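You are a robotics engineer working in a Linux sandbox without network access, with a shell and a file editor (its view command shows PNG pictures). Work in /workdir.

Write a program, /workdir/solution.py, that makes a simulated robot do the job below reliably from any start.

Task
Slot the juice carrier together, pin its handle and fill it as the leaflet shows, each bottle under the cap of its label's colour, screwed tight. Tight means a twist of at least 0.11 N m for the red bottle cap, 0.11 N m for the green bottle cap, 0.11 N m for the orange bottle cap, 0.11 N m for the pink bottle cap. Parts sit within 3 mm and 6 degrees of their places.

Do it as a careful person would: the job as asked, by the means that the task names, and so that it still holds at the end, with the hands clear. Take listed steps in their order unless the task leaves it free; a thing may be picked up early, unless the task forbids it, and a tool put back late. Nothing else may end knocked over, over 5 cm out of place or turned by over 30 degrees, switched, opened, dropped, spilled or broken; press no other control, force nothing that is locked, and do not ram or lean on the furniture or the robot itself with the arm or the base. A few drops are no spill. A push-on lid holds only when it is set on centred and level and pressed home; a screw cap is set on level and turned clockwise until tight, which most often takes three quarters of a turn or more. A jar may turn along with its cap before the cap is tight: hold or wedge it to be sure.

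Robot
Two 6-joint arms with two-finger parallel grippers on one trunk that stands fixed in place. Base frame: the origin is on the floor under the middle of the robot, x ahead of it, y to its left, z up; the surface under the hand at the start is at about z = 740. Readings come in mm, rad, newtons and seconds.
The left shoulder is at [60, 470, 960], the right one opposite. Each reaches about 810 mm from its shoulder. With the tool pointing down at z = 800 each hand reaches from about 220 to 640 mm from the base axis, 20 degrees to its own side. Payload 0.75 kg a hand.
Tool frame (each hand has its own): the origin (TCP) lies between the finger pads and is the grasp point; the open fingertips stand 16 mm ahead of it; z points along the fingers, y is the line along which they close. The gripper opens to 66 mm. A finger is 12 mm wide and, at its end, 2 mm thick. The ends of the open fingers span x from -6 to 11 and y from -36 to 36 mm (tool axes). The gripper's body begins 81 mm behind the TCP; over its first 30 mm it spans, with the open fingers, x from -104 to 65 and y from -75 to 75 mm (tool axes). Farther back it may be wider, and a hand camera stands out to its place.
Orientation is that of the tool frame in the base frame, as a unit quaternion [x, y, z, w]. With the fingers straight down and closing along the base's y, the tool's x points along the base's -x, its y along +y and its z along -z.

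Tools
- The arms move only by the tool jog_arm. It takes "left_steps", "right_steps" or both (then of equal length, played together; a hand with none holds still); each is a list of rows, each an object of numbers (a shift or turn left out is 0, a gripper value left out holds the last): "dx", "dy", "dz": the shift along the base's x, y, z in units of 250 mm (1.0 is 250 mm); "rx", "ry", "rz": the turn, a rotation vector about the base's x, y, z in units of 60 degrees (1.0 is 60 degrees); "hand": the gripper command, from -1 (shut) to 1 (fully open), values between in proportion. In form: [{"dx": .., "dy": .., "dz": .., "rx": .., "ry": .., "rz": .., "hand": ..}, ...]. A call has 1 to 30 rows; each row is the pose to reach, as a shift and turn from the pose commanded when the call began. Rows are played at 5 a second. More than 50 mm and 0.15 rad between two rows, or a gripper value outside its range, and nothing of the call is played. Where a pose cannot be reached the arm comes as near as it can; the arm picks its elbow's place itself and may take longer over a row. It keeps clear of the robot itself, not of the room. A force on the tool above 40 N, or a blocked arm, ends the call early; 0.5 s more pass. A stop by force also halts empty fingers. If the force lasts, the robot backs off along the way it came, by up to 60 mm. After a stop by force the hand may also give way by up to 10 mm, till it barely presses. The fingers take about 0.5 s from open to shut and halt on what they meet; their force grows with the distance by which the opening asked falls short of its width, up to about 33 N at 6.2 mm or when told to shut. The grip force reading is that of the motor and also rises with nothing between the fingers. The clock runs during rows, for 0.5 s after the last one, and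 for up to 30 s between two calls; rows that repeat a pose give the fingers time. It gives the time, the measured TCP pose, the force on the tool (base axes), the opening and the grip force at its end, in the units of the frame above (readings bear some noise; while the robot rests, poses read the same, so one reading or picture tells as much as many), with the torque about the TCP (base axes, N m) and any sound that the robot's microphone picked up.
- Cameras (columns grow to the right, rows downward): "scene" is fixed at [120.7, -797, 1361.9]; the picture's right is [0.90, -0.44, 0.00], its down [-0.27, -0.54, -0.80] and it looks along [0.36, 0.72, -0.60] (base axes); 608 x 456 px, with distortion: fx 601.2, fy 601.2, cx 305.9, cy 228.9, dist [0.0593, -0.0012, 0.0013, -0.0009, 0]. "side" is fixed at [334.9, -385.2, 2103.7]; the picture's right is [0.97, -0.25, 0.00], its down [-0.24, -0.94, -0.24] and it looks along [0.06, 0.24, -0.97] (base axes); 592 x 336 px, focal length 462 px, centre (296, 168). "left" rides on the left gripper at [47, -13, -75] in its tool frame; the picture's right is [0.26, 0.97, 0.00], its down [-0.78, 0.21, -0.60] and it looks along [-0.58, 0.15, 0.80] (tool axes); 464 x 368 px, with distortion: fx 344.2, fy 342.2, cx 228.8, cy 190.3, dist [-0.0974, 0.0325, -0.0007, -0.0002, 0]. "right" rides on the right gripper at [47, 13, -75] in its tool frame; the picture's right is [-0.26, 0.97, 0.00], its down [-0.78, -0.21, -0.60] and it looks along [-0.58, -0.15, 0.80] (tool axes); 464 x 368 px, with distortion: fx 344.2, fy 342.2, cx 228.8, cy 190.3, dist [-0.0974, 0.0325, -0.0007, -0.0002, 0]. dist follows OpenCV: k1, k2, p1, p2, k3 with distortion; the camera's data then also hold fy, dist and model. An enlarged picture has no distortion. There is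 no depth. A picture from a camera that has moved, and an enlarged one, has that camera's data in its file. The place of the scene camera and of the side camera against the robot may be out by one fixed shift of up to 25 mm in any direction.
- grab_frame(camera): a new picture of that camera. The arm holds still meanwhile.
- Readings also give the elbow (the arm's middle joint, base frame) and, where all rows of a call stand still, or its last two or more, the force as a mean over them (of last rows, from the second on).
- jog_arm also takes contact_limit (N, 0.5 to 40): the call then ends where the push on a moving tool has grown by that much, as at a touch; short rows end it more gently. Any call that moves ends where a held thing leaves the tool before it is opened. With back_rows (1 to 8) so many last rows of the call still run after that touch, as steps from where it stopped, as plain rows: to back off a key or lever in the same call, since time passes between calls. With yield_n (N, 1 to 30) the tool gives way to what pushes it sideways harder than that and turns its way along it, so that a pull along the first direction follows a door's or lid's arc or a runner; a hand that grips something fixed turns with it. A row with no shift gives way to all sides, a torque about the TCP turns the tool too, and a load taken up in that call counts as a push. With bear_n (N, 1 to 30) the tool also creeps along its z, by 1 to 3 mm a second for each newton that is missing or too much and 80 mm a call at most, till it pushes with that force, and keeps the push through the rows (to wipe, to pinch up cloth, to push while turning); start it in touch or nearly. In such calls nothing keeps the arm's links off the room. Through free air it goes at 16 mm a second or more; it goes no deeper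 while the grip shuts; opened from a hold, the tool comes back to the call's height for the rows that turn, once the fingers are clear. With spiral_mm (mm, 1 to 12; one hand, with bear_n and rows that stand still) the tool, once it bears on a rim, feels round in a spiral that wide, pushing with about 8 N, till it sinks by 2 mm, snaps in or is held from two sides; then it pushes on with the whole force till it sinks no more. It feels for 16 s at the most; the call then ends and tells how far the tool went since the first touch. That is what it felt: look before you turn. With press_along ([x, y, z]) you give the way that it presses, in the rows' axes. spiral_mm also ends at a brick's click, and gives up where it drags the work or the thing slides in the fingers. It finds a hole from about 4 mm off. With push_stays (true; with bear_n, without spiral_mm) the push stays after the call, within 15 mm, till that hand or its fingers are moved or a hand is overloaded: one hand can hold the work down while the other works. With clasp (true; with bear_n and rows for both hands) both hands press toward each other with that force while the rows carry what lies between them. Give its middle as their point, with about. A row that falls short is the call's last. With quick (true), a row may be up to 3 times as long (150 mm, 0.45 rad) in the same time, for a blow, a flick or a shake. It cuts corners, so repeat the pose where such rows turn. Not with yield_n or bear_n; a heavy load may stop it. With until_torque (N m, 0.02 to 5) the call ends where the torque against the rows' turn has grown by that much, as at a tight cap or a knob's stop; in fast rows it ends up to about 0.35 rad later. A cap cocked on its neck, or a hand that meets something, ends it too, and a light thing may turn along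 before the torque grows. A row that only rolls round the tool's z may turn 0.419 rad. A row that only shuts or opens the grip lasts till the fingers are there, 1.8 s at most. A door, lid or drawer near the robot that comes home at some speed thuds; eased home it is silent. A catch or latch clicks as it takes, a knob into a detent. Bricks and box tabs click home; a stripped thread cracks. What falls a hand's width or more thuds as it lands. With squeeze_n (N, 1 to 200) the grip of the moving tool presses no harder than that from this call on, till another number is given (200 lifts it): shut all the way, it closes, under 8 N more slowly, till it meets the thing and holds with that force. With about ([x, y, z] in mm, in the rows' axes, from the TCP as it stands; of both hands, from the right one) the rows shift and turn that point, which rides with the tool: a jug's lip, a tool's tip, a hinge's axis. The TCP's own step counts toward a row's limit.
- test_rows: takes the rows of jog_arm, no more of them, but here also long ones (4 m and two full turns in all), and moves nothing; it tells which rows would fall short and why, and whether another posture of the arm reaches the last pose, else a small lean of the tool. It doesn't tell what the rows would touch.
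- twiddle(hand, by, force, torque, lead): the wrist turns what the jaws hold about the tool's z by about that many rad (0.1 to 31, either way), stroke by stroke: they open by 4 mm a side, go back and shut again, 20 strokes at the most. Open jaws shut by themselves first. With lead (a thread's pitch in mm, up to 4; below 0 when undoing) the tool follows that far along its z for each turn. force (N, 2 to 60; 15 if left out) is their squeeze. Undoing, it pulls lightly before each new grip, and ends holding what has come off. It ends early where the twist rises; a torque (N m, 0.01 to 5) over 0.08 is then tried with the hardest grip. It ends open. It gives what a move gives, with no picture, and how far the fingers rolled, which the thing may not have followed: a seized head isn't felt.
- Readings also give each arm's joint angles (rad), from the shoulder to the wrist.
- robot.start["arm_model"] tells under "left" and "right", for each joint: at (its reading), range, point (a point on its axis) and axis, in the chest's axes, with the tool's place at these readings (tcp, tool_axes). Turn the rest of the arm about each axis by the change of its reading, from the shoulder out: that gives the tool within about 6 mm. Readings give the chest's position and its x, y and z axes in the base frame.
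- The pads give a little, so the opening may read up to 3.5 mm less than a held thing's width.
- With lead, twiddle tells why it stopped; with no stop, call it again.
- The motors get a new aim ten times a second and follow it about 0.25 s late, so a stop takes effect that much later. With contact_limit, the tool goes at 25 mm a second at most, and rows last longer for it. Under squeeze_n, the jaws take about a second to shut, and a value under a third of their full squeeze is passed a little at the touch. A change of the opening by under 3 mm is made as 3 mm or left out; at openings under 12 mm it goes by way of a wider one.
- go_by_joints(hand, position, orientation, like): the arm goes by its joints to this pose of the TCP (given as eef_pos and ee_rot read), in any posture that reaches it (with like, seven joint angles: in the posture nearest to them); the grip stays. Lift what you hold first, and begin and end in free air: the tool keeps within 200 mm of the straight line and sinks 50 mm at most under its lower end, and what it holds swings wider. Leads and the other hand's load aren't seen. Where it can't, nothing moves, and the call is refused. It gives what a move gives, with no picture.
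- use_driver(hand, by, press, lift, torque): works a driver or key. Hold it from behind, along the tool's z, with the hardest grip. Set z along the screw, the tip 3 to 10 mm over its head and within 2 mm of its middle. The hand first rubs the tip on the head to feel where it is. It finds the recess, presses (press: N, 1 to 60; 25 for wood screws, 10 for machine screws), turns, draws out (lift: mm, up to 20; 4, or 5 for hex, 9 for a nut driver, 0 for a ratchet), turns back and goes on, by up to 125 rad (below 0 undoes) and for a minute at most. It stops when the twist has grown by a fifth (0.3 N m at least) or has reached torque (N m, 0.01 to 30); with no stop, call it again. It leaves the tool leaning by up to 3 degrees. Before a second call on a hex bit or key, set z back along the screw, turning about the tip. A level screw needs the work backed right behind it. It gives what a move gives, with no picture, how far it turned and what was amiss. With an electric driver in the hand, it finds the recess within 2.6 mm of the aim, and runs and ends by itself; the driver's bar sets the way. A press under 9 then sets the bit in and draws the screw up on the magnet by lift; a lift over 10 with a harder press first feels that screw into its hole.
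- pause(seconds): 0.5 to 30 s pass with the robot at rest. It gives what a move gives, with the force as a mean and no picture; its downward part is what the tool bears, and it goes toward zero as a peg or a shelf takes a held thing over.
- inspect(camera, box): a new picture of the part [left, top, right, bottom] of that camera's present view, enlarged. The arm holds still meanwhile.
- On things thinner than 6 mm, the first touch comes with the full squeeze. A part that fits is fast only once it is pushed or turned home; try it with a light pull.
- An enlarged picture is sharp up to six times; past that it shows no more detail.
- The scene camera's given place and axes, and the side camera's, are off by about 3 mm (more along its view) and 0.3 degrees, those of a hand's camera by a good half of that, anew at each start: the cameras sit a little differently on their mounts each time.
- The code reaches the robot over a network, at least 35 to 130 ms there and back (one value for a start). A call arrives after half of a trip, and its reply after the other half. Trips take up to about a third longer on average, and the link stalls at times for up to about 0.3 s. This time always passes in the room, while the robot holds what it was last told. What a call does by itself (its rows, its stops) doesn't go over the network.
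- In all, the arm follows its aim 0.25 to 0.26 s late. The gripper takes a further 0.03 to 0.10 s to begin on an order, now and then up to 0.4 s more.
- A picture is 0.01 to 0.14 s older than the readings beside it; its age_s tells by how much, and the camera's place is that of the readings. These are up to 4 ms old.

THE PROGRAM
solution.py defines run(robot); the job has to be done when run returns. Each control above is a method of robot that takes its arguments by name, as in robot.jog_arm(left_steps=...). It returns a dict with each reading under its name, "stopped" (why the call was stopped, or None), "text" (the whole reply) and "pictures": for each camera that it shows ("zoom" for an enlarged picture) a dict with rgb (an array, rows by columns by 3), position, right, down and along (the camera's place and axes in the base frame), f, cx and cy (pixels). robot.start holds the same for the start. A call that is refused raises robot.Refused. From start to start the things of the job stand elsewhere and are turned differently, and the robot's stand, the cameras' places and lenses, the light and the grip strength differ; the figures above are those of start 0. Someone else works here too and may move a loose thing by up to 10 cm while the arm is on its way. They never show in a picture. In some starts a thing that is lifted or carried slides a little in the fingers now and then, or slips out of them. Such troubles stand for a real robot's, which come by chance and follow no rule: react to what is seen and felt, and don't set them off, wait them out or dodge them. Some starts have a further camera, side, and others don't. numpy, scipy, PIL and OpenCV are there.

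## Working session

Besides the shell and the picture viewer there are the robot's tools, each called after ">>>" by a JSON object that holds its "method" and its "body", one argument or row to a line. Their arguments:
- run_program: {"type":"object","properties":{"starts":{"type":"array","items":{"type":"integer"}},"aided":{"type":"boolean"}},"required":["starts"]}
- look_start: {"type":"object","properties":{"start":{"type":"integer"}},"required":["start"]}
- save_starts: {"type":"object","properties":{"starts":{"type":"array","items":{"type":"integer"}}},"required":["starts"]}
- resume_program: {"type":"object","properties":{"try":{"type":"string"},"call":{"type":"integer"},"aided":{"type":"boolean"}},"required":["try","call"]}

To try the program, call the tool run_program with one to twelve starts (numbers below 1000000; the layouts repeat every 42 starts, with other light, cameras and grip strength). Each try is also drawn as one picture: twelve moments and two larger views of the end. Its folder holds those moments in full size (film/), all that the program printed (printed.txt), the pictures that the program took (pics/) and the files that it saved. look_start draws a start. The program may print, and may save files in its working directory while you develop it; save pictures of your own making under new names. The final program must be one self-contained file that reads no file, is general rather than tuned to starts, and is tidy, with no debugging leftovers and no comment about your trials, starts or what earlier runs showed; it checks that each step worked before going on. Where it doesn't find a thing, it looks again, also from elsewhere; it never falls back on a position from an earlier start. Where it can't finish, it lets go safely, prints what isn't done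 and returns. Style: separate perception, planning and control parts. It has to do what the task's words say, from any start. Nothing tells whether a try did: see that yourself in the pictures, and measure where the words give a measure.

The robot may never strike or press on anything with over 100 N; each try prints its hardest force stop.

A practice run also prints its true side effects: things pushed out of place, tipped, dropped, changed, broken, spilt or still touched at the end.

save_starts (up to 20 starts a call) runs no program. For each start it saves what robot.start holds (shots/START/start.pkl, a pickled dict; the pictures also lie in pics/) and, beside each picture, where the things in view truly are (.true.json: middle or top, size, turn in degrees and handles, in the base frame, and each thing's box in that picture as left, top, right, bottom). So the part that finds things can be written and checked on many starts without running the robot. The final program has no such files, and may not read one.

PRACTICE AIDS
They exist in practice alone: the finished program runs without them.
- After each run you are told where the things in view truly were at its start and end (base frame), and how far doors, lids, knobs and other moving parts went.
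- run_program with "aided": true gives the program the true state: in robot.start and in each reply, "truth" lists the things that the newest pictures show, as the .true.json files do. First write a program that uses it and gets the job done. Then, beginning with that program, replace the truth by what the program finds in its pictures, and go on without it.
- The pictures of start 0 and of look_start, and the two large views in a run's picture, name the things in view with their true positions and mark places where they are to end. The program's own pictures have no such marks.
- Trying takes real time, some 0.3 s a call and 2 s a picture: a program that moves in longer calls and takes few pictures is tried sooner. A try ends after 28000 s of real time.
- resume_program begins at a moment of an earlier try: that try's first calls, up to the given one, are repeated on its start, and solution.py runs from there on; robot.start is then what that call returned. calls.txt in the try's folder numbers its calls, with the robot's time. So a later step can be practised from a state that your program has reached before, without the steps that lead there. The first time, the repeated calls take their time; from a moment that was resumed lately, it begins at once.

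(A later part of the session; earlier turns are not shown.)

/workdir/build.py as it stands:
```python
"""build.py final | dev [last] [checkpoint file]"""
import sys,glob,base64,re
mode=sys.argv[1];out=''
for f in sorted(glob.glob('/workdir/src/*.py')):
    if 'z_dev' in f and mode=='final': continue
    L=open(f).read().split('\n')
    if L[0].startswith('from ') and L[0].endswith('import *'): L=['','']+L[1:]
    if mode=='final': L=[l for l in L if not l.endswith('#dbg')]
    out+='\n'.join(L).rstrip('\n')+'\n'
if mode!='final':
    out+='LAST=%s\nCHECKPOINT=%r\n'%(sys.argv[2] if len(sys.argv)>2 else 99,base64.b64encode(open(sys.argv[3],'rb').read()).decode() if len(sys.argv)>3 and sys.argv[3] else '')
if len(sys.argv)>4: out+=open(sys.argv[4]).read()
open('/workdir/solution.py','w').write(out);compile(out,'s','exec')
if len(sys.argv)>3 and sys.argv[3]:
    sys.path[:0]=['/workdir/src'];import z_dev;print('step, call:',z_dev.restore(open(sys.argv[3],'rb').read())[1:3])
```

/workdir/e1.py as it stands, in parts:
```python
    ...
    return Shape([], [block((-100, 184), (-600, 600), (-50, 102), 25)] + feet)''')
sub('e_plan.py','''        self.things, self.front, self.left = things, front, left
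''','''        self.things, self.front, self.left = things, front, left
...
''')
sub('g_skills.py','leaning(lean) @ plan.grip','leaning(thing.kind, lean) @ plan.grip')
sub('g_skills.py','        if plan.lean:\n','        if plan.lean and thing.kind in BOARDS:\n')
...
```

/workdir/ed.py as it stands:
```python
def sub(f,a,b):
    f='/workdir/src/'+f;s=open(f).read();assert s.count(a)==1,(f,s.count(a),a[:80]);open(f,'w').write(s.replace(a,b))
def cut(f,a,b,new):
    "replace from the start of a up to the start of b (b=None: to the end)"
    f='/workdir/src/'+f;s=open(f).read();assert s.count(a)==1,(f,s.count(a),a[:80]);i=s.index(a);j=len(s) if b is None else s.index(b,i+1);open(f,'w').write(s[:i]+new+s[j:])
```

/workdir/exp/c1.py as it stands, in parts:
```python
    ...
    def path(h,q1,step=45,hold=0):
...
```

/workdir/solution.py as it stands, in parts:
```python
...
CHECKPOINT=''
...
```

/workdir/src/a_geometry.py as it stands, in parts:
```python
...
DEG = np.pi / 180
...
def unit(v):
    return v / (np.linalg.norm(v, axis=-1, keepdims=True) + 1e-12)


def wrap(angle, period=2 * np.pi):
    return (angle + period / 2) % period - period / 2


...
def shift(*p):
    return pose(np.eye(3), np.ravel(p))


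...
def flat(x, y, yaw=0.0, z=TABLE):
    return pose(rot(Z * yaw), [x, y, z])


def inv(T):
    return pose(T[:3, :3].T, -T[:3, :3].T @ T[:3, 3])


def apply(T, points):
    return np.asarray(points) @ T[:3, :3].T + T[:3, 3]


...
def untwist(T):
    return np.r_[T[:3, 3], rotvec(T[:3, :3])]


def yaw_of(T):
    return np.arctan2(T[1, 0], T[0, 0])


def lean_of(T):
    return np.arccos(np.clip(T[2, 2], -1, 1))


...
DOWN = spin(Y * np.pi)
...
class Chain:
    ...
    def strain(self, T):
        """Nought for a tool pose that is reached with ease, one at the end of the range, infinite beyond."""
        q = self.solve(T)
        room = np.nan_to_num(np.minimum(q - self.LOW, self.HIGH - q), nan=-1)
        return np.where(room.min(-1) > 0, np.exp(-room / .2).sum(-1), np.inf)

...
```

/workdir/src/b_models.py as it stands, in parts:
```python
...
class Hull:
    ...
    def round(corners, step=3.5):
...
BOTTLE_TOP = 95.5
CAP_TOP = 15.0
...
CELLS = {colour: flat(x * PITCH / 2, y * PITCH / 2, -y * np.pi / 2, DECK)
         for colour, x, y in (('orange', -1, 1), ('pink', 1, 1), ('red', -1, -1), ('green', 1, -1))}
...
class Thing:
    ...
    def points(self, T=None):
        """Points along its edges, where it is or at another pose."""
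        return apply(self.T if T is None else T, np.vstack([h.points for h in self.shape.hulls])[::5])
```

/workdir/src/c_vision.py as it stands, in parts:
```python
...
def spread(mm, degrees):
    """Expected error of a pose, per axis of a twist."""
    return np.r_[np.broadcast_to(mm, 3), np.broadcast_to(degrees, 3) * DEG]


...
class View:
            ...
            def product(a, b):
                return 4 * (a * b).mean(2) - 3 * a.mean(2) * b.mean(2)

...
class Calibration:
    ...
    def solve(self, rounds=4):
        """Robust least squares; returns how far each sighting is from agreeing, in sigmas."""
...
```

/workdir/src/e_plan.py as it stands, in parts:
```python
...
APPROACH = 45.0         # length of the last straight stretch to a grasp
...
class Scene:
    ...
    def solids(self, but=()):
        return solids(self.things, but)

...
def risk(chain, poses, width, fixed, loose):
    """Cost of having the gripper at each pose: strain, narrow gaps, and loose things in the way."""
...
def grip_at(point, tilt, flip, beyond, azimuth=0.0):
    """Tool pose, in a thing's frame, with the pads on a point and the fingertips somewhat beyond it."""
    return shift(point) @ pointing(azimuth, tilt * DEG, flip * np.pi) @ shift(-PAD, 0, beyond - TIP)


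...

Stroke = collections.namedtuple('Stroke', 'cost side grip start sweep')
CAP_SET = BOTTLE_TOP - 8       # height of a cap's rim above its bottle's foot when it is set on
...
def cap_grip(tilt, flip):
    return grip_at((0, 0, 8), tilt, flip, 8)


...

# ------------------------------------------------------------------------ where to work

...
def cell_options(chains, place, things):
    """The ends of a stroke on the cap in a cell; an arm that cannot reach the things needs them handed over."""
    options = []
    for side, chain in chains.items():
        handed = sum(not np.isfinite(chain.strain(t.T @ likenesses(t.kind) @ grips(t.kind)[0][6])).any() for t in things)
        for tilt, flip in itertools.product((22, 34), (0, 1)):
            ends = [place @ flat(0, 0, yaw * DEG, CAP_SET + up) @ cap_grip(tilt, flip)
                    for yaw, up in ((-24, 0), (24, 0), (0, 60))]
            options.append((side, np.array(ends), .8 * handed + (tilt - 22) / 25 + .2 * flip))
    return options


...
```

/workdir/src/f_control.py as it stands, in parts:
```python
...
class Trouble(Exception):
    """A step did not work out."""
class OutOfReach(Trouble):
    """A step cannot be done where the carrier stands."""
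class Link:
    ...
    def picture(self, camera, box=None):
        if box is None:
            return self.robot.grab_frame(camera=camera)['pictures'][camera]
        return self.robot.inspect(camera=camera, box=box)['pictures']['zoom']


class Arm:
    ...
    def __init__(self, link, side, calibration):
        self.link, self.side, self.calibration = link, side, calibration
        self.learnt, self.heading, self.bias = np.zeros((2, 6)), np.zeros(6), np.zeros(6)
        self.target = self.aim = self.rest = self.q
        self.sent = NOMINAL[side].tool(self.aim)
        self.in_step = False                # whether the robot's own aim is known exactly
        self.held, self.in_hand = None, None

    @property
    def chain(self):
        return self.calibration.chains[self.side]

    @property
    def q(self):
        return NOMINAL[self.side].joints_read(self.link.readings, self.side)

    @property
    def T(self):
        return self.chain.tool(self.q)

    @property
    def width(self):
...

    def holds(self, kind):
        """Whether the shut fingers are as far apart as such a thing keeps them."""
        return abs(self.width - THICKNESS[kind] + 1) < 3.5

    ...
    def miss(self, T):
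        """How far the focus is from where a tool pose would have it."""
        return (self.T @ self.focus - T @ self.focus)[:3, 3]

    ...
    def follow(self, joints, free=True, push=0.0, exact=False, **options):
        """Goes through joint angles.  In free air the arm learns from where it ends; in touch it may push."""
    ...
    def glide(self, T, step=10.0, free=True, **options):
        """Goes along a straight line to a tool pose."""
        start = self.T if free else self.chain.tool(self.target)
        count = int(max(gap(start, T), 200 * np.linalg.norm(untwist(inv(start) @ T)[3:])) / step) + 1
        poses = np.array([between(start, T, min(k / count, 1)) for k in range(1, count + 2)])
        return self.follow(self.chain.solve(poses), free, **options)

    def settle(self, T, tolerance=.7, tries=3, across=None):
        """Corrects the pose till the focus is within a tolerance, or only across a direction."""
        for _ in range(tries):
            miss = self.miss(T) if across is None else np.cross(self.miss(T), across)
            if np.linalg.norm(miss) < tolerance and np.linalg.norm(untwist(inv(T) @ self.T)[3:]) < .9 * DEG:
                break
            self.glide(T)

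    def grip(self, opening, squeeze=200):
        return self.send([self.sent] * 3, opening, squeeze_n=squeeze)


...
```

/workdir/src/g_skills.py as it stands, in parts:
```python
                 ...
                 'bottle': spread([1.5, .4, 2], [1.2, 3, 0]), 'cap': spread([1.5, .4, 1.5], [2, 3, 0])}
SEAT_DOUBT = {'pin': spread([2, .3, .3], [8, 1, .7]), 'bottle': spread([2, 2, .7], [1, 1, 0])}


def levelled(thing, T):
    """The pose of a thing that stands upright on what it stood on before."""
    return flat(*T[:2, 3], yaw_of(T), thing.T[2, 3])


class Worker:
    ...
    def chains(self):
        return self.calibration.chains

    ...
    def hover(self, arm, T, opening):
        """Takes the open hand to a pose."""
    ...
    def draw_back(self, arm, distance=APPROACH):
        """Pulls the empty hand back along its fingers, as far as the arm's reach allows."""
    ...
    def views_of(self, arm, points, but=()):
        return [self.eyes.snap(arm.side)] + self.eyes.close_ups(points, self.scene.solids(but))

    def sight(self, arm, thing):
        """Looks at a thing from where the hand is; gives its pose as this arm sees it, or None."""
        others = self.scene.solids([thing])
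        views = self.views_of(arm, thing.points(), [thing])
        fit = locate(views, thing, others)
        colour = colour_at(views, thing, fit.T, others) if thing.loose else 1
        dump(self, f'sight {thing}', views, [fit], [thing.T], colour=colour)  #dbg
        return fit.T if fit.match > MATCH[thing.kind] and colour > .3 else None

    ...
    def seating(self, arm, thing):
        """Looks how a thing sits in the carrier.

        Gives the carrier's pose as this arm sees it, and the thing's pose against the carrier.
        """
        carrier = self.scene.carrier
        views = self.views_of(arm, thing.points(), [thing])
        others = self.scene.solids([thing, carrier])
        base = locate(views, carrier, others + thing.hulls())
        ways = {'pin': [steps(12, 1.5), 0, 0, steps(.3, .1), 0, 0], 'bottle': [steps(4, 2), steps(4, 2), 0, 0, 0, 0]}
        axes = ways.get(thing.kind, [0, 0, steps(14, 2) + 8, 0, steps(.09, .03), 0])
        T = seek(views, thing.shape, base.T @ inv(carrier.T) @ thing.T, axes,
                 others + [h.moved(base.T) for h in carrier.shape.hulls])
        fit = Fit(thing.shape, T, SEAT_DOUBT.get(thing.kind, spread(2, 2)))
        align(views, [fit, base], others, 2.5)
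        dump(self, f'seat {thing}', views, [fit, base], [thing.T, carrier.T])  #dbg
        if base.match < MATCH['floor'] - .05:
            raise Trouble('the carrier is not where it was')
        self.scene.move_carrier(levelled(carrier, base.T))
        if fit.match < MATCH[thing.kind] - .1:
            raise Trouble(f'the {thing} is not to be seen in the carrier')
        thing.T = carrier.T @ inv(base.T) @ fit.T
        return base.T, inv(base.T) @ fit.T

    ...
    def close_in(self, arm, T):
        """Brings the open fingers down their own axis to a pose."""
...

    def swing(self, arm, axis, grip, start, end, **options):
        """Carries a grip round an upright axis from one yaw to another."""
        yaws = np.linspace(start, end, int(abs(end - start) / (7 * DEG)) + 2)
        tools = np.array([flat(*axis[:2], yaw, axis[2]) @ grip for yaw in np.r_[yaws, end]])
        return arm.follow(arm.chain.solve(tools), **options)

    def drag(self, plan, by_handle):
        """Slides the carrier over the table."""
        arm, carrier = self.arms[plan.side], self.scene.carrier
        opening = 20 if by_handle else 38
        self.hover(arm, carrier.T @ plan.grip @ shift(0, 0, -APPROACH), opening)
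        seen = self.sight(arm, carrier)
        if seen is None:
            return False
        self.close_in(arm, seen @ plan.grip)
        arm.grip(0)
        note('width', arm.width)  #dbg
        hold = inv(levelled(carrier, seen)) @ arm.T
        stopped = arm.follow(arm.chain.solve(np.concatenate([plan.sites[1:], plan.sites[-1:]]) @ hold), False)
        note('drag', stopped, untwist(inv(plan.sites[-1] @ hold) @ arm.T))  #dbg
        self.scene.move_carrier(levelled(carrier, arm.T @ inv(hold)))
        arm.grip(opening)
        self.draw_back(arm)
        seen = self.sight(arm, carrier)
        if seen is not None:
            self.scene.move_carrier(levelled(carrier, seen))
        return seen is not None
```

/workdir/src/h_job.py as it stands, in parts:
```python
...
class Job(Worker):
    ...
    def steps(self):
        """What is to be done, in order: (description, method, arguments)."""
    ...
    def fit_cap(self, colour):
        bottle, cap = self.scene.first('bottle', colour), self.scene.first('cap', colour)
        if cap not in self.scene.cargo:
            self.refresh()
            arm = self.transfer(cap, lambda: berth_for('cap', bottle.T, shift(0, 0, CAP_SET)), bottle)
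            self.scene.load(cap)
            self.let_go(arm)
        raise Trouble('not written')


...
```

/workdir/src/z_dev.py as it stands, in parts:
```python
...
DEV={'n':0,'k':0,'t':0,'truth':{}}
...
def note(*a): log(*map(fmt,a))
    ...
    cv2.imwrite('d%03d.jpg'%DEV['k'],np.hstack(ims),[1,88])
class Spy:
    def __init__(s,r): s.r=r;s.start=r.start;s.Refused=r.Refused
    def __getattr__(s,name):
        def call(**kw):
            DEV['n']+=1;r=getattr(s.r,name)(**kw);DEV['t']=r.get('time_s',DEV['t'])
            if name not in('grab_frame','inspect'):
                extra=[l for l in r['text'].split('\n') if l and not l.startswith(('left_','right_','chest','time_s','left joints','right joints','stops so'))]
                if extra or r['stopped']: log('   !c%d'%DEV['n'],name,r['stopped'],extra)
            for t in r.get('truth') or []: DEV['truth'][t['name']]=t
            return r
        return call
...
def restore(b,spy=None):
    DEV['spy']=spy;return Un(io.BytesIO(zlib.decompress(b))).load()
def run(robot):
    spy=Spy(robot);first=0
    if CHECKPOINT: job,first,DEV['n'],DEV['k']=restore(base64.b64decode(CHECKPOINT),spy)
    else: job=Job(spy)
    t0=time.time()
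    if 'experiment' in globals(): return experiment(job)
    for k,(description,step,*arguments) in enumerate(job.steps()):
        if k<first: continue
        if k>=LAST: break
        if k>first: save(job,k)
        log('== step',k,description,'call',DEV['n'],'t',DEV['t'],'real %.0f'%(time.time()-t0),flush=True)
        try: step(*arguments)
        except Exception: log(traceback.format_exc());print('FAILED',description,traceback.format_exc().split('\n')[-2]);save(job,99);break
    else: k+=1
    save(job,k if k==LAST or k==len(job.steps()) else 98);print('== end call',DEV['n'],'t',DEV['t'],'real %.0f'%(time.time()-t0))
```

```bash
cd /workdir; python - <<'EOF'
import sys
sys.path[:0]=['/workdir']
from ed import *
cut('e_plan.py',"Stroke = collections","# ------------------------------------------------------------------------ where to work",'''Stroke = collections.namedtuple('Stroke', 'cost side rim top start sweep')
CAP_SET = BOTTLE_TOP - 8        # height of a cap's rim above its bottle's foot when it is set on
CAP_DOWN = BOTTLE_TOP - 10      # and when it is screwed down
THREAD = 2.75 / (2 * np.pi)     # mm that it sinks per rad
RIM_OPENING, TOP_OPENING = 37.0, 22.0


def rim_grip(tilt, flip):
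    return grip_at((0, 0, 8), tilt, flip, 8)


def top_grip(tilt, flip):
    """The lower corners of the fingertips on a cap's top."""
    return grip_at((4, 0, CAP_TOP + 6 * np.sin(tilt * DEG)), tilt, flip, 0)


def plan_strokes(scene, chains, bottle, cap):
    """The grips and the clockwise sweep with which a cap is best screwed down in its cell, or None."""
    step = 5 * DEG
    yaws = np.arange(72) * -step
    frames = np.array([flat(*bottle.T[:2, 3], yaw, bottle.T[2, 3] + CAP_DOWN) for yaw in yaws])
    fixed, loose = scene.fixed([bottle, cap]), solids(scene.loose([bottle, cap]))
    best = None
    for side, tilt, flip in itertools.product(chains, (16, 22, 28, 34), (0, 1)):
        tools = frames @ rim_grip(tilt, flip)
        costs = np.maximum(risk(chains[side], tools, RIM_OPENING, fixed, loose),
                           chains[side].strain(tools @ shift(0, 0, -APPROACH)))
        rolls = chains[side].solve(tools)[:, 5]
        for length in range(4, 15):
            windows = (np.arange(72)[:, None] + np.arange(length + 1)) % 72
            total = costs[windows].max(1) + 12 / length + (tilt / 35) ** 2 + .2 * flip
            total[~(np.ptp(rolls[windows], axis=1) < 2.5)] = np.inf
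            if total.min() < (best.cost if best else np.inf):
                best = Stroke(total.min(), side, rim_grip(tilt, flip), top_grip(tilt, flip), yaws[total.argmin()],
                              length * step)
    return best


''')
sub('e_plan.py','CAP_SET + up) @ cap_grip(tilt, flip)','CAP_SET + up) @ rim_grip(tilt, flip)')
sub('g_skills.py',"'bottle': spread([2, 2, .7], [1, 1, 0])}","'bottle': spread([2, 2, .7], 0),\n              'cap': spread([2.5, 2.5, 1.5], [2, 2, 0])}")
sub('g_skills.py',"""'bottle': [steps(4, 2), steps(4, 2), 0, 0, 0, 0]}""","""'bottle': [steps(4, 2), steps(4, 2), 0, 0, 0, 0],
                'cap': [steps(8, 2), steps(8, 2), steps(4, 2), 0, 0, 0]}""")
sub('g_skills.py','''    def sight(self, arm, thing):
        """Looks at a thing from where the hand is; gives its pose as this arm sees it, or None."""
        others = self.scene.solids([thing])
        views = self.views_of(arm, thing.points(), [thing])
''','''    def sight(self, arm, thing):
        """Looks at a thing from where the hand is; gives its pose as this arm sees it, or None."""
        others = self.scene.solids([thing])
        views = self.views_of(arm, thing.points(), [thing])
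''')
cut('g_skills.py','    def swing(','    def drag(','''    def swing(self, arm, axis, grip, start, end, step=7 * DEG, **options):
        """Carries a grip round an upright axis from one yaw to another."""
        yaws = np.linspace(start, end, int(abs(end - start) / step) + 2)
        tools = np.array([flat(*axis[:2], yaw, axis[2]) @ grip for yaw in np.r_[yaws, end]])
        return arm.follow(arm.chain.solve(tools), **options)

    def sight_cap(self, arm, plan, bottle, cap):
        """Looks at a cap from above it; gives the carrier's pose as this arm sees it, and the cap's pose in that."""
        above = flat(*cap.T[:2, 3], plan.start - plan.sweep / 2, cap.T[2, 3]) @ plan.rim @ shift(0, 0, -APPROACH)
        self.hover(arm, above, RIM_OPENING + 3)
        carrier, at = self.seating(arm, cap)
        bottle.T[:2, 3] = cap.T[:2, 3]
        return carrier, at

    def grip_cap(self, arm):
        arm.grip(0)
        if not arm.holds('cap'):
            arm.grip(RIM_OPENING)
            raise Trouble('the fingers missed the cap')

    def run_down(self, arm, plan, axis, turn):
        """Turns a cap by its rim, stroke by stroke, pressing the bottle on its floor; gives where the cap is then."""
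        start, end, lowest = plan.start, plan.start - plan.sweep, axis[2] - 3.5
        self.close_in(arm, flat(*axis[:2], (start + end) / 2, axis[2]) @ plan.rim)
        for stroke in range(round(turn / plan.sweep)):
            self.swing(arm, axis, plan.rim, end if stroke else (start + end) / 2, start)
            self.grip_cap(arm)
            self.swing(arm, axis, plan.rim, start, end, free=False, push=-Z * 9)
            arm.follow([arm.target] * 2, False)
            arm.grip(RIM_OPENING)
            axis = np.r_[axis[:2], max(axis[2] - THREAD * plan.sweep, lowest)]
            spy_cap(self, arm, f'rim {stroke}')  #dbg
        self.swing(arm, axis, plan.rim, end, (start + end) / 2)
        return axis

    def nudge(self, arm, by):
        """Takes the cap between the fingers and sets its bottle down a little way off."""
        start = arm.chain.tool(arm.target)
        self.grip_cap(arm)
        arm.glide(shift(Z * 4) @ start, 2, free=False)
        there = shift(*by[:2], 0) @ start
        arm.glide(shift(Z * 4) @ there, 2)
        arm.settle(shift(Z * 4) @ there, .6, 2, Z)
        arm.glide(there, 1.5, free=False)
        arm.grip(RIM_OPENING)
        self.draw_back(arm)
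        spy_cap(self, arm, f'nudged {by}')  #dbg

    def wring(self, arm, plan, axis, push):
        """One stroke with the fingertips pressed on a cap's top, which pins the bottle to its floor.

        Gives the height of the cap and the twist (N m) that the wrist met.
        """
        sweep = min(plan.sweep, 36 * DEG)
        start = plan.start - (plan.sweep - sweep) / 2

        def tool(yaw, up=0):
            return flat(*axis[:2], yaw, axis[2] + up) @ plan.top

        arm.glide(tool(start + 5 * DEG, 7), 12)
        arm.glide(tool(start, 4), 4)
        arm.settle(tool(start, 4), .8, 2, Z)
        idle = arm.twist
        arm.glide(tool(start), 2, free=False)
        if arm.follow([arm.target] * 7, False, np.outer([.2, .4, .6, .8, .9, 1, 1], push)):
            arm.glide(tool(start, 7), 3)
            return None
        height = axis[2] + arm.miss(tool(start))[2]
        stopped = self.swing(arm, axis, plan.top, start, start - sweep, 3 * DEG, free=False, push=push, exact=True,
                             until_torque=WRING)
        met = WRING if stopped and 'torque' in stopped else idle - arm.twist
        note('   wring', height, idle, met, stopped and stopped[:50], arm.miss(tool(start - sweep)), np.array(self.link.readings[arm.side + '_ft_force']))  #dbg
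        arm.glide(tool(yaw_of(arm.T @ inv(plan.top)), 7), 2.5, free=False)
        return height, met

    def tighten(self, arm, plan, bottle, cap, towards):
        """Wrings a cap till it sinks no more and resists; tells whether it came to that."""
        arm.grip(TOP_OPENING)
        force, level, heights, twists = 18.0, None, [], []
        for _ in range(22):
            seen = self.sight(arm, cap)
            if seen is None:
                raise Trouble(f'the {cap} is not on its bottle')
            cap.T[:2, 3] = bottle.T[:2, 3] = seen[:2, 3]
            level = level or seen[2, 3]
            result = self.wring(arm, plan, np.r_[seen[:2, 3], level], (.2 * towards - Z) * force)
            spy_cap(self, arm, f'top {force} {level:.1f}')  #dbg
            if result is None:
                force -= 2
                continue
            heights.append(result[0])
            twists.append(result[1])
            level += np.clip(result[0] + SQUASH - level, -1.5, 1.5)
            sunk = np.mean(heights[-6:-3]) - np.mean(heights[-3:]) if len(heights) > 5 else np.inf
            if sunk < .4 and max(twists[-4:]) > TIGHT + .05:
                break
        else:
            sunk = np.inf
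        self.draw_back(arm, 30)
        return sunk < np.inf

''')
sub('g_skills.py','''

def levelled(''','''TIGHT = .11             # N m that a cap has to take
WRING = .28             # N m at which a stroke is ended
SQUASH = .7             # how far a pressed cap and the fingertips give


def levelled(''')
sub('f_control.py','''    def holds(self''','''    @property
    def twist(self):
        """The moment about the tool's z, friction and all."""
        return self.link.readings[self.side + '_moment'] @ self.T[:3, 2]

    def holds(self''')
cut('h_job.py',"        raise Trouble('not written')","def run(robot)",'''        plan = plan_strokes(self.scene, self.chains, bottle, cap)
        if plan is None:
            raise OutOfReach(f'the {cap} cannot be turned')
        note('strokes', plan.side, plan.cost, lean_of(plan.rim @ DOWN) / DEG, plan.sweep / DEG)  #dbg
        DEV['colour'] = colour  #dbg
        arm, cell = self.arms[plan.side], CELLS[colour][:3, 3]
        carrier, at = self.sight_cap(arm, plan, bottle, cap)
        note('cap at', untwist(inv(CELLS[colour] @ shift(0, 0, CAP_DOWN)) @ at))  #dbg
        spy_cap(self, arm, 'set')  #dbg
        axis = self.run_down(arm, plan, (carrier @ at)[:3, 3], 560 * DEG)
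        outward = np.sign(cell) * [1, 1, 0]
        corner = apply(carrier, cell + 4 * outward)
        self.nudge(arm, corner - axis)
        cap.T = flat(*corner[:2], 0, axis[2])
        tight = self.tighten(arm, plan, bottle, cap, unit(carrier[:3, :3] @ outward))
        note('TIGHT', tight)  #dbg
        for _ in range(4):
            carrier, at = self.sight_cap(arm, plan, bottle, cap)
            note('cap at', untwist(inv(CELLS[colour] @ shift(0, 0, CAP_DOWN)) @ at))  #dbg
            off = cell - at[:3, 3]
            if np.linalg.norm(off[:2]) < 1.4:
                break
            axis = (carrier @ at)[:3, 3]
            self.close_in(arm, flat(*axis[:2], plan.start - plan.sweep / 2, axis[2]) @ plan.rim)
            self.nudge(arm, carrier[:3, :3] @ off)
            cap.T = self.scene.carrier.T @ shift(*cell[:2], at[2, 3])


''')
sub('z_dev.py','class Spy:','''FRUIT={'red':'pomegranate','green':'apple','orange':'orange juice','pink':'raspberry'}
def spy_cap(job,arm,tag):
    if not DEV['truth']: return
    if not any(k in tag for k in ('rim 0','rim 1 ','rim 2','rim 3','rim 4','rim 5','rim 6')): job.link.picture('scene')
    else: return
    tr=lambda name: ([v for k,v in DEV['truth'].items() if name in k]+[None])[0]
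    c,b,f=tr(DEV['colour']+' bottle cap'),tr(FRUIT[DEV['colour']]),tr('floor');C=flat(*f['centre'][:2],f['yaw']*DEG)
    o=apply(inv(C),b['centre'])[:2];o=np.abs(o)-26
    note('  TRUE',tag,'| off',o,'byaw',b['yaw'],b['tilt'],*(('cap z',c['centre'][2],c['tilt'],'yaw',c['yaw'],'rel',wrap(c['yaw']-b['yaw'],360)) if c else ()))
class Spy:''')
sub('z_dev.py',"    if CHECKPOINT: job,first,DEV['n'],DEV['k']=restore(base64.b64decode(CHECKPOINT),spy)\n","    if CHECKPOINT: job,first,DEV['n'],DEV['k']=restore(base64.b64decode(CHECKPOINT),spy);job.scene.__dict__.setdefault('right',-420)\n")
EOF
python build.py dev 99 runs/017_start21/ck17.bin
```

```text
step, call: (17, 815)
```

>>> {"method": "resume_program", "body": {
  "try": "017_start21",
  "call": 815,
  "aided": true
}}

```text
start 21: the program ran to its end; ended at 2171 s after 733 calls; force stops 0; side effects: none; picture: runs/028_start21/film.png
truly, at the start (base frame, mm): carrier floor middle [393.0, -103.0, 762.0], turned -93.0 degrees; cross board middle [295.0, 147.0, 775.0], turned -93.0 degrees; cross board middle [329.0, 145.0, 775.0], turned -93.0 degrees; cross board middle [363.0, 144.0, 775.0], turned -93.0 degrees; side board middle [397.0, 142.0, 770.0], turned -93.0 degrees; side board middle [431.0, 141.0, 770.0], turned -93.0 degrees; handle board middle [465.0, 139.0, 814.0], turned -93.0 degrees; locking pin middle [381.0, -278.0, 748.0], turned 166.0 degrees; locking pin middle [488.0, -267.0, 748.0], turned 117.0 degrees; pomegranate juice bottle middle [322.0, -299.0, 788.0], turned 113.0 degrees; apple juice bottle middle [510.0, -127.0, 788.0], turned 99.0 degrees; orange juice bottle middle [593.0, -74.0, 788.0], turned -58.0 degrees; raspberry juice bottle middle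 [594.0, -157.0, 788.0], turned -146.0 degrees; red bottle cap middle [262.0, -3.0, 747.0], turned -23.0 degrees; green bottle cap middle [251.0, -221.0, 747.0], turned 54.0 degrees; orange bottle cap middle [487.0, -406.0, 747.0], turned -176.0 degrees
truly, at the end (base frame, mm): carrier floor middle [363.0, -132.0, 762.0], turned -124.0 degrees; cross board middle [392.0, -88.0, 778.0], turned 146.0 degrees; cross board middle [362.0, -132.0, 778.0], turned 146.0 degrees; cross board middle [333.0, -174.0, 778.0], turned 146.0 degrees; side board middle [319.0, -102.0, 782.0], turned -124.0 degrees; side board middle [406.0, -161.0, 782.0], turned -124.0 degrees; handle board middle [362.0, -132.0, 826.0], turned -124.0 degrees; locking pin middle [308.0, -197.0, 771.0], turned -123.0 degrees; locking pin middle [402.0, -57.0, 771.0], turned -121.0 degrees; pomegranate juice bottle middle [358.0, -94.0, 805.0], turned -54.0 degrees; apple juice bottle middle [326.0, -138.0, 805.0], turned 21.0 degrees; orange juice bottle middle [399.0, -125.0, 805.0], turned -112.0 degrees; raspberry juice bottle middle [369.0, -168.0, 805.0], turned -162.0 degrees; red bottle cap middle [358.0, -94.0, 848.0], turned 124.0 degrees; green bottle cap middle [251.0, -220.0, 747.0], turned 54.0 degrees; orange bottle cap middle [399.0, -125.0, 849.0], turned 122.0 degrees
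FAILED screwing the green cap tight <run_path>.Trouble: the fingers met something on their way in
== end call 1548 t 2170.8 real 1165
```

```bash
cd /workdir; grep -v '^   !c\|^#.*sight\|adv' $(ls -d runs/* | tail -1)/log.txt | cut -c1-200
```

```text
== step 17 screwing the orange cap tight call 815 t 0 real 0
plan orange cap (right 1.38 12.00 46 0.00 [])
close_in miss [-0.3 -0.2 -0.3]
width 29.40
#75 c833 load orange cap right+scene m0.91/67 [-0.5 0.1 0.9 | -0.3 -3.3 0.0] sd [0.4 0.2 0.5] m0.85/149 [-2.3 0.6 1.9 | 0.3 2.3 0.0] sd [0.6 0.4 0.6]
again 0.87 0.84 0.99 0.87 [-0.7 0.2 0.4 | 0.2 5.1 -0.0]
#76 c836 load orange cap right+scene m0.99/71 [-0.7 0.2 0.4 | 0.2 5.1 -0.0] sd [0.4 0.2 0.4] m0.84/169 [0.8 -0.4 2.2 | -0.6 0.8 -0.0] sd [0.4 0.2 0.6]
strokes right 2.51 28.00 50.00
#77 c853 seat orange cap right+scene+side m0.88/118 [1.8 -2.1 0.4 | 1.7 -2.8 0.2] sd [0.3 0.2 0.2] m0.90/1351 [0.9 0.9 0.9 | 0.1 0.0 0.3] sd [0.1 0.2 0.1]
cap at [3.8 -3.0 3.6 | 1.1 -2.1 0.0]
  TRUE set | off [ 3.5 -3.7] byaw 18.00 0 cap z 853.00 0 yaw 61.00 rel 43.00
close_in miss [0.1 0.2 0.3]
  TRUE rim 1 | off [ 1.6 -1.2] byaw 14.00 0 cap z 852.00 0 yaw -39.00 rel -53.00
  TRUE rim 7 | off [ 1.6 -1.2] byaw 0.00 0 cap z 850.00 0 yaw 21.00 rel 21.00
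  TRUE rim 8 | off [ 1. -2.] byaw -1.00 0 cap z 849.00 0 yaw -29.00 rel -28.00
  TRUE rim 9 | off [ 0.7 -4.2] byaw -2.00 0 cap z 849.00 0 yaw -80.00 rel -78.00
  TRUE rim 10 | off [ 2.1 -4. ] byaw -13.00 0 cap z 849.00 0 yaw -130.00 rel -117.00
  TRUE nudged [  7.2  -3.5 -85.6] | off [4.1 4.3] byaw -14.00 0 cap z 849.00 0 yaw -130.00 rel -116.00
   wring 840.77 0.03 0.25 None [ 2.6 -1.3 -1.6] [ 7.7  4.8 19.9]
  TRUE top 18.0 842.8 | off [4.7 5.2] byaw -29.00 0 cap z 849.00 0 yaw -153.00 rel -124.00
   wring 840.83 -0.02 0.07 None [ 4.  -3.5 -0.5] [ 6.5  4.  21.2]
  TRUE top 18.0 841.5 | off [4.7 5.2] byaw -35.00 0 cap z 849.00 0 yaw -160.00 rel -125.00
   wring 840.72 -0.03 0.12 None [ 3.1 -2.  -0.6] [ 7.6  4.7 21.5]
  TRUE top 18.0 841.5 | off [4.7 5.2] byaw -50.00 0 cap z 849.00 0 yaw -175.00 rel -125.00
   wring 840.73 -0.02 0.15 None [ 3.  -2.7 -0.3] [ 7.8  4.7 21.1]
  TRUE top 18.0 841.4 | off [4.1 4.3] byaw -65.00 0 cap z 849.00 0 yaw 170.00 rel -125.00
   wring 840.78 -0.02 0.15 None [ 3.7 -2.5 -0.6] [ 7.9  5.5 20.5]
  TRUE top 18.0 841.4 | off [4.1 4.3] byaw -81.00 0 cap z 849.00 0 yaw 154.00 rel -125.00
   wring 840.84 -0.02 0.27 None [-1.5  0.1 -0.8] [ 5.2  4.9 20.2]
  TRUE top 18.0 841.5 | off [ 4.4 -0.6] byaw -112.00 0 cap z 849.00 0 yaw 122.00 rel -126.00
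TIGHT True
#84 c996 seat orange cap right+scene+side m0.83/115 [-4.2 3.0 -1.3 | 1.1 3.3 -0.1] sd [0.3 0.2 0.3] m0.90/1274 [-0.8 -0.4 0.7 | -0.2 -0.0 -0.1] sd [0.1 0.2 0.2]
cap at [0.3 -3.6 -0.9 | 4.3 -0.1 -146.3]
close_in miss [ 0.  -0.  -0.6]
  TRUE nudged [ -2.   -3.  -84.6] | off [-0.1 -0.1] byaw -112.00 0 cap z 849.00 0 yaw 122.00 rel -126.00
#85 c1015 seat orange cap right+scene+side m0.91/116 [1.0 -0.0 1.0 | 0.5 -0.9 -0.0] sd [0.2 0.3 0.2] m0.90/1322 [0.2 -0.2 0.8 | -0.2 -0.1 -0.0] sd [0.1 0.2 0.1]
cap at [0.2 1.0 -0.5 | 1.2 -0.1 90.0]
== step 18 screwing the pink cap tight call 1015 t 1409.6 real 347
plan pink cap (right 1.47 12.00 46 0.00 [])
close_in miss [ 1.  -0.5  0.1]
width 29.20
#87 c1037 load pink cap right+scene+side m0.90/73 [-0.4 0.2 0.0 | -0.3 1.7 0.0] sd [0.4 0.2 0.4] m0.83/191 [-1.8 1.5 2.9 | 0.6 1.8 -0.0] sd [0.5 0.3 0.5]
#88 c1041 load pink cap right+scene+side m0.91/67 [-0.4 0.1 0.3 | -0.2 0.6 0.0] sd [0.4 0.2 0.4] m0.87/181 [0.0 0.1 2.7 | 0.6 2.1 -0.0] sd [0.5 0.3 0.5]
strokes right 2.48 22.00 45.00
#89 c1057 seat pink cap right+scene+side m0.85/147 [-1.5 0.2 0.1 | -0.1 -1.2 0.1] sd [0.2 0.2 0.2] m0.90/1401 [-0.4 0.2 1.0 | -0.2 0.0 0.1] sd [0.1 0.1 0.1]
cap at [1.3 -0.4 3.9 | 0.5 1.0 0.0]
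  TRUE set | off [-1.2 -2. ] byaw -22.00 0
close_in miss [ 0.2  0.6 -0. ]
  TRUE rim 1 | off [-0.1 -0.1] byaw -35.00 0
  TRUE rim 7 | off [-0.4  2.2] byaw -56.00 0
  TRUE rim 8 | off [0.2 1.3] byaw -57.00 0
  TRUE rim 9 | off [0.2 1.3] byaw -59.00 0
  TRUE rim 10 | off [ 1.3 -0.3] byaw -63.00 0
  TRUE rim 11 | off [-4.2  0.7] byaw -69.00 1
  TRUE nudged [  1.7  -6.4 -85.9] | off [-1.2  5.2] byaw -70.00 0
   wring 841.03 0.01 0.27 None [-1.  -2.5 -2.2] [ 5.9  5.7 20.3]
  TRUE top 18.0 843.3 | off [1.  5.5] byaw -75.00 0
   wring 840.66 -0.02 0.32 None [-2.  -2.7 -1.1] [ 7.   7.4 23.3]
  TRUE top 18.0 841.8 | off [3.2 5.8] byaw -99.00 0
   wring 840.82 -0.01 0.32 None [-3.7  1.  -0.5] [ 6.6  7.6 23.3]
  TRUE top 18.0 841.4 | off [3.8 4.9] byaw -117.00 0
   wring 840.52 -0.03 0.31 None [-2.8 -0.3 -0.5] [ 5.4  6.5 22.1]
  TRUE top 18.0 841.5 | off [3.8 4.9] byaw -131.00 0
   wring 840.65 -0.01 0.29 None [-2.7 -0.2 -0.4] [ 8.3  7.3 24.2]
  TRUE top 18.0 841.2 | off [4.6 5.5] byaw -147.00 0
   wring 840.73 -0.04 0.32 None [-2.  -0.5 -0.5] [ 8.4  7.7 24.6]
  TRUE top 18.0 841.4 | off [4.6 5.5] byaw -161.00 0
TIGHT True
#96 c1208 seat pink cap right+scene+side m0.93/152 [0.8 0.4 -0.4 | -0.6 -0.3 -0.2] sd [0.2 0.2 0.2] m0.91/1378 [1.6 1.2 1.4 | 0.2 0.2 -0.2] sd [0.1 0.1 0.1]
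cap at [-5.3 3.8 -0.5 | -0.3 0.8 -146.3]
close_in miss [0.2 0.2 0.2]
  TRUE nudged [ -1.9   6.2 -85. ] | off [ 2.7 -0.6] byaw -162.00 0
#97 c1228 seat pink cap right+scene+side m0.79/127 [2.6 -2.2 0.8 | -2.7 -1.5 -0.2] sd [0.2 0.2 0.2] m0.79/1459 [0.5 0.1 1.1 | 0.3 0.3 -0.2] sd [0.1 0.1 0.1]
cap at [1.6 1.5 -0.8 | -1.0 -3.8 90.0]
close_in miss [-0.4  0.1 -0.4]
  TRUE nudged [  2.8   0.4 -84.7] | off [-0.9  3. ] byaw -162.00 0
#98 c1248 seat pink cap right+scene+side m0.90/132 [-2.0 2.1 1.6 | 0.9 -0.3 0.1] sd [0.2 0.2 0.2] m0.79/1423 [0.2 -0.3 1.2 | 0.2 0.2 0.1] sd [0.1 0.1 0.1]
cap at [-2.7 -2.5 -0.4 | 0.9 0.2 90.0]
close_in miss [ 0.2  0.5 -0.1]
  TRUE nudged [ -3.3  -0.5 -85.1] | off [0.2 1.3] byaw -162.00 0
#99 c1268 seat pink cap right+scene+side m0.80/123 [-0.5 -0.2 1.0 | -1.5 -2.5 -0.0] sd [0.2 0.3 0.2] m0.82/1422 [-0.2 -0.1 1.2 | 0.2 0.3 -0.0] sd [0.1 0.1 0.1]
cap at [-0.3 -0.7 -0.7 | 0.8 -3.6 90.0]
== step 19 screwing the red cap tight call 1268 t 1761.7 real 748
plan red cap (right 1.48 12.00 46 0.00 [])
close_in miss [-0.5  1.   0.9]
width 29.20
again 0.86 0.82 0.90 0.83 [0.1 0.1 -0.9 | 0.3 -3.0 0.0]
#101 c1289 load red cap right m0.86/50 [-0.4 0.2 -0.5 | 1.0 -2.0 -0.0] sd [0.4 0.2 0.5] m0.82/70 [-0.2 0.1 0.5 | -0.4 1.1 0.0] sd [0.8 0.5 0.9]
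#102 c1291 load red cap right m0.92/48 [0.1 0.1 0.0 | 0.5 -0.3 0.0] sd [0.4 0.2 0.5] m0.91/74 [-2.1 1.4 2.1 | 0.5 2.1 -0.0] sd [0.6 0.3 0.8]
strokes right 2.24 22.00 40.00
#103 c1308 seat red cap right+scene m0.89/75 [-2.2 -1.0 0.6 | -0.8 -0.1 0.3] sd [0.2 0.2 0.2] m0.78/649 [0.0 -0.8 1.4 | 0.2 -0.3 0.3] sd [0.1 0.2 0.1]
cap at [-0.1 -0.1 3.5 | -0.0 2.2 -0.0]
  TRUE set | off [-0.9 -0.6] byaw 170.00 0 cap z 853.00 0 yaw 169.00 rel -1.00
close_in miss [-0.4 -0.2  0.1]
  TRUE rim 1 | off [-2.8  0.5] byaw 167.00 0 cap z 852.00 0 yaw 90.00 rel -77.00
  TRUE rim 7 | off [-0.6  0.8] byaw 156.00 0 cap z 850.00 0 yaw -150.00 rel 54.00
  TRUE rim 8 | off [-1.5  0.2] byaw 155.00 0 cap z 850.00 0 yaw 171.00 rel 16.00
  TRUE rim 9 | off [-2.3 -0.4] byaw 154.00 0 cap z 850.00 0 yaw 130.00 rel -24.00
  TRUE rim 10 | off [-2.8  0.5] byaw 152.00 0 cap z 849.00 0 yaw 91.00 rel -61.00
  TRUE rim 11 | off [-2.8  0.5] byaw 150.00 0 cap z 849.00 0 yaw 51.00 rel -99.00
  TRUE rim 12 | off [-3.7 -0.1] byaw 149.00 0 cap z 849.00 0 yaw 11.00 rel -138.00
  TRUE rim 13 | off [-2.3  3.3] byaw 134.00 0 cap z 849.00 0 yaw -28.00 rel -162.00
  TRUE nudged [ -0.9   5.1 -85.5] | off [3.8 4.9] byaw 134.00 0 cap z 849.00 0 yaw -28.00 rel -162.00
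   wring 840.60 0.07 0.28 None [-0.   0.9 -1.8] [-3.4 -9.  28.2]
  TRUE top 18.0 842.3 | off [3.2 5.8] byaw 112.00 0 cap z 849.00 0 yaw -64.00 rel -176.00
   wring 840.65 0.01 0.30 None [ 0.3  0.4 -0.9] [ -5.8 -14.   27.6]
  TRUE top 18.0 841.3 | off [1.  5.5] byaw 81.00 0 cap z 849.00 0 yaw -99.00 rel -180.00
   wring 840.80 0.05 0.23 None [ 1.1  0.6 -0.6] [ -5.8 -13.5  29.4]
  TRUE top 18.0 841.3 | off [-0.4  5.8] byaw 48.00 0 cap z 848.00 0 yaw -134.00 rel 178.00
   wring 840.45 0.05 0.26 None [-0.7  1.2 -0.9] [ -7.9 -12.7  27.2]
  TRUE top 18.0 841.5 | off [-2.6  5.5] byaw 12.00 0 cap z 848.00 0 yaw -170.00 rel 178.00
   wring 840.63 0.08 0.39 None [ 1.6 -0.4 -0.5] [ -4.8 -10.2  28.5]
  TRUE top 18.0 841.2 | off [-4.   5.7] byaw -24.00 0 cap z 848.00 0 yaw 155.00 rel 179.00
   wring 840.64 -0.04 0.28 stopped in row 13 (right hand): the torque grew by [0.4 0.8 0.1] [3.4 6.7 3.9]
  TRUE top 18.0 841.3 | off [-4.8  5.2] byaw -53.00 0 cap z 848.00 0 yaw 125.00 rel 178.00
TIGHT True
#110 c1465 seat red cap right+scene m0.93/75 [0.3 -0.8 -1.2 | 1.0 1.1 -0.3] sd [0.2 0.2 0.2] m0.87/704 [-2.1 -0.3 1.2 | -0.0 0.0 -0.3] sd [0.1 0.1 0.1]
cap at [-4.8 -4.3 -1.3 | 0.6 1.3 33.8]
close_in miss [ 1.2 -3.   3.2]
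  TRUE nudged [  6.4   0.9 -84.2] | off [ 4.1 -0.9] byaw -54.00 0 cap z 848.00 0 yaw 124.00 rel 178.00
#111 c1484 seat red cap right m0.87/53 [-4.4 1.3 1.1 | -1.9 0.0 0.1] sd [0.2 0.8 0.8] m0.85/326 [-0.2 -0.9 0.7 | -0.5 0.2 0.1] sd [0.1 0.2 0.2]
cap at [1.4 4.6 -1.2 | -1.2 0.9 -90.0]
close_in miss [-0.4 -0.1  2.4]
  TRUE nudged [ -4.2  -2.4 -84.3] | off [-1.7  2.4] byaw -54.00 0 cap z 848.00 0 yaw 124.00 rel 178.00
#112 c1503 seat red cap right m0.93/57 [1.9 -1.6 2.0 | -1.8 0.1 -0.0] sd [0.3 0.7 0.7] m0.83/331 [-0.1 0.4 0.8 | -0.5 0.3 0.0] sd [0.1 0.2 0.2]
cap at [-2.8 -1.4 -0.4 | -1.2 0.9 -90.0]
close_in miss [-0.3 -0.6  0.5]
  TRUE nudged [  2.8   0.4 -85.2] | off [2.1 0.2] byaw -55.00 0 cap z 848.00 0 yaw 124.00 rel 179.00
#113 c1519 seat red cap right m0.91/54 [-2.1 -0.0 0.6 | -1.8 0.3 0.0] sd [0.2 0.8 0.8] m0.86/338 [0.2 -0.2 1.0 | -0.4 0.2 0.0] sd [0.1 0.2 0.2]
cap at [-0.6 2.7 -1.0 | -1.0 1.1 -90.0]
close_in miss [ 0.3 -0.2 -0.7]
  TRUE nudged [ -1.3  -1.9 -84.5] | off [ 2.7 -0.6] byaw -54.00 0 cap z 848.00 0 yaw 124.00 rel 178.00
== step 20 screwing the green cap tight call 1534 t 2146.2 real 1153
plan green cap (right 2.21 0.00 36 0.00 [])
Traceback (most recent call last):
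  File "solution.py", line 2763, in run
    try: step(*arguments)
         ~~~~^^^^^^^^^^^^
  File "solution.py", line 2657, in fit_cap
    arm = self.transfer(cap, lambda: berth_for('cap', bottle.T, shift(0, 0, CAP_SET)), bottle)
  File "solution.py", line 2515, in transfer
    elif self.take(thing, plan):
         ~~~~~~~~~^^^^^^^^^^^^^
  File "solution.py", line 2060, in take
    self.close_in(arm, tool(plan.lean))
    ~~~~~~~~~~~~~^^^^^^^^^^^^^^^^^^^^^^
  File "solution.py", line 2044, in close_in
    raise Trouble('the fingers met something on their way in')
<run_path>.Trouble: the fingers met something on their way in
```

```bash
cd /workdir; grep -A3 'plan green' runs/028_start21/log.txt | cut -c1-200; grep '^   !c' runs/028_start21/log.txt | cut -c1-150; tail -14 runs/028_start21/calls.txt | cut -c1-150; cat show.py; ls runs/028_start21/d*.jpg | tail -1; python show.py 028 21 114
```

```text
plan green cap (right 2.21 0.00 36 0.00 [])
#114 c1541 sight green cap right+scene m0.93/128 [-0.5 -0.3 1.0 | -0.1 -0.1 0.0] sd [0.2 0.2 0.7] colour 0.98
Traceback (most recent call last):
  File "solution.py", line 2763, in run
   !c1457 jog_arm stopped in row 13 (right hand): the torque grew by the amount asked; the commanded pose is now the measured one ['stopped in row 13 
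1535 2146.5 s grab_frame
1536 2146.7 s grab_frame
1537 2148.1 s jog_arm
1538 2154.8 s jog_arm
1539 2160.0 s jog_arm
1540 2160.2 s grab_frame
1541 2160.3 s inspect
1542 2162.2 s jog_arm
1543 2163.6 s jog_arm
1544 2164.6 s jog_arm
1545 2165.7 s jog_arm
1546 2167.3 s jog_arm
1547 2168.9 s jog_arm
1548 2170.8 s jog_arm
import sys,glob,cv2,numpy as np
d=glob.glob('/workdir/runs/%03d_*start%s'%(int(sys.argv[1]),sys.argv[2]))[0]
ims=[cv2.imread(f'{d}/d{int(k):03d}.jpg') for k in sys.argv[3:]];w=max(i.shape[1] for i in ims)
im=np.vstack([np.pad(i,((0,0),(0,w-i.shape[1]),(0,0))) for i in ims]);k=min(1,1500/w,1500/len(im))
cv2.imwrite('/workdir/v/a.png',cv2.resize(im,None,fx=k,fy=k,interpolation=cv2.INTER_AREA))
runs/028_start21/d114.jpg
```

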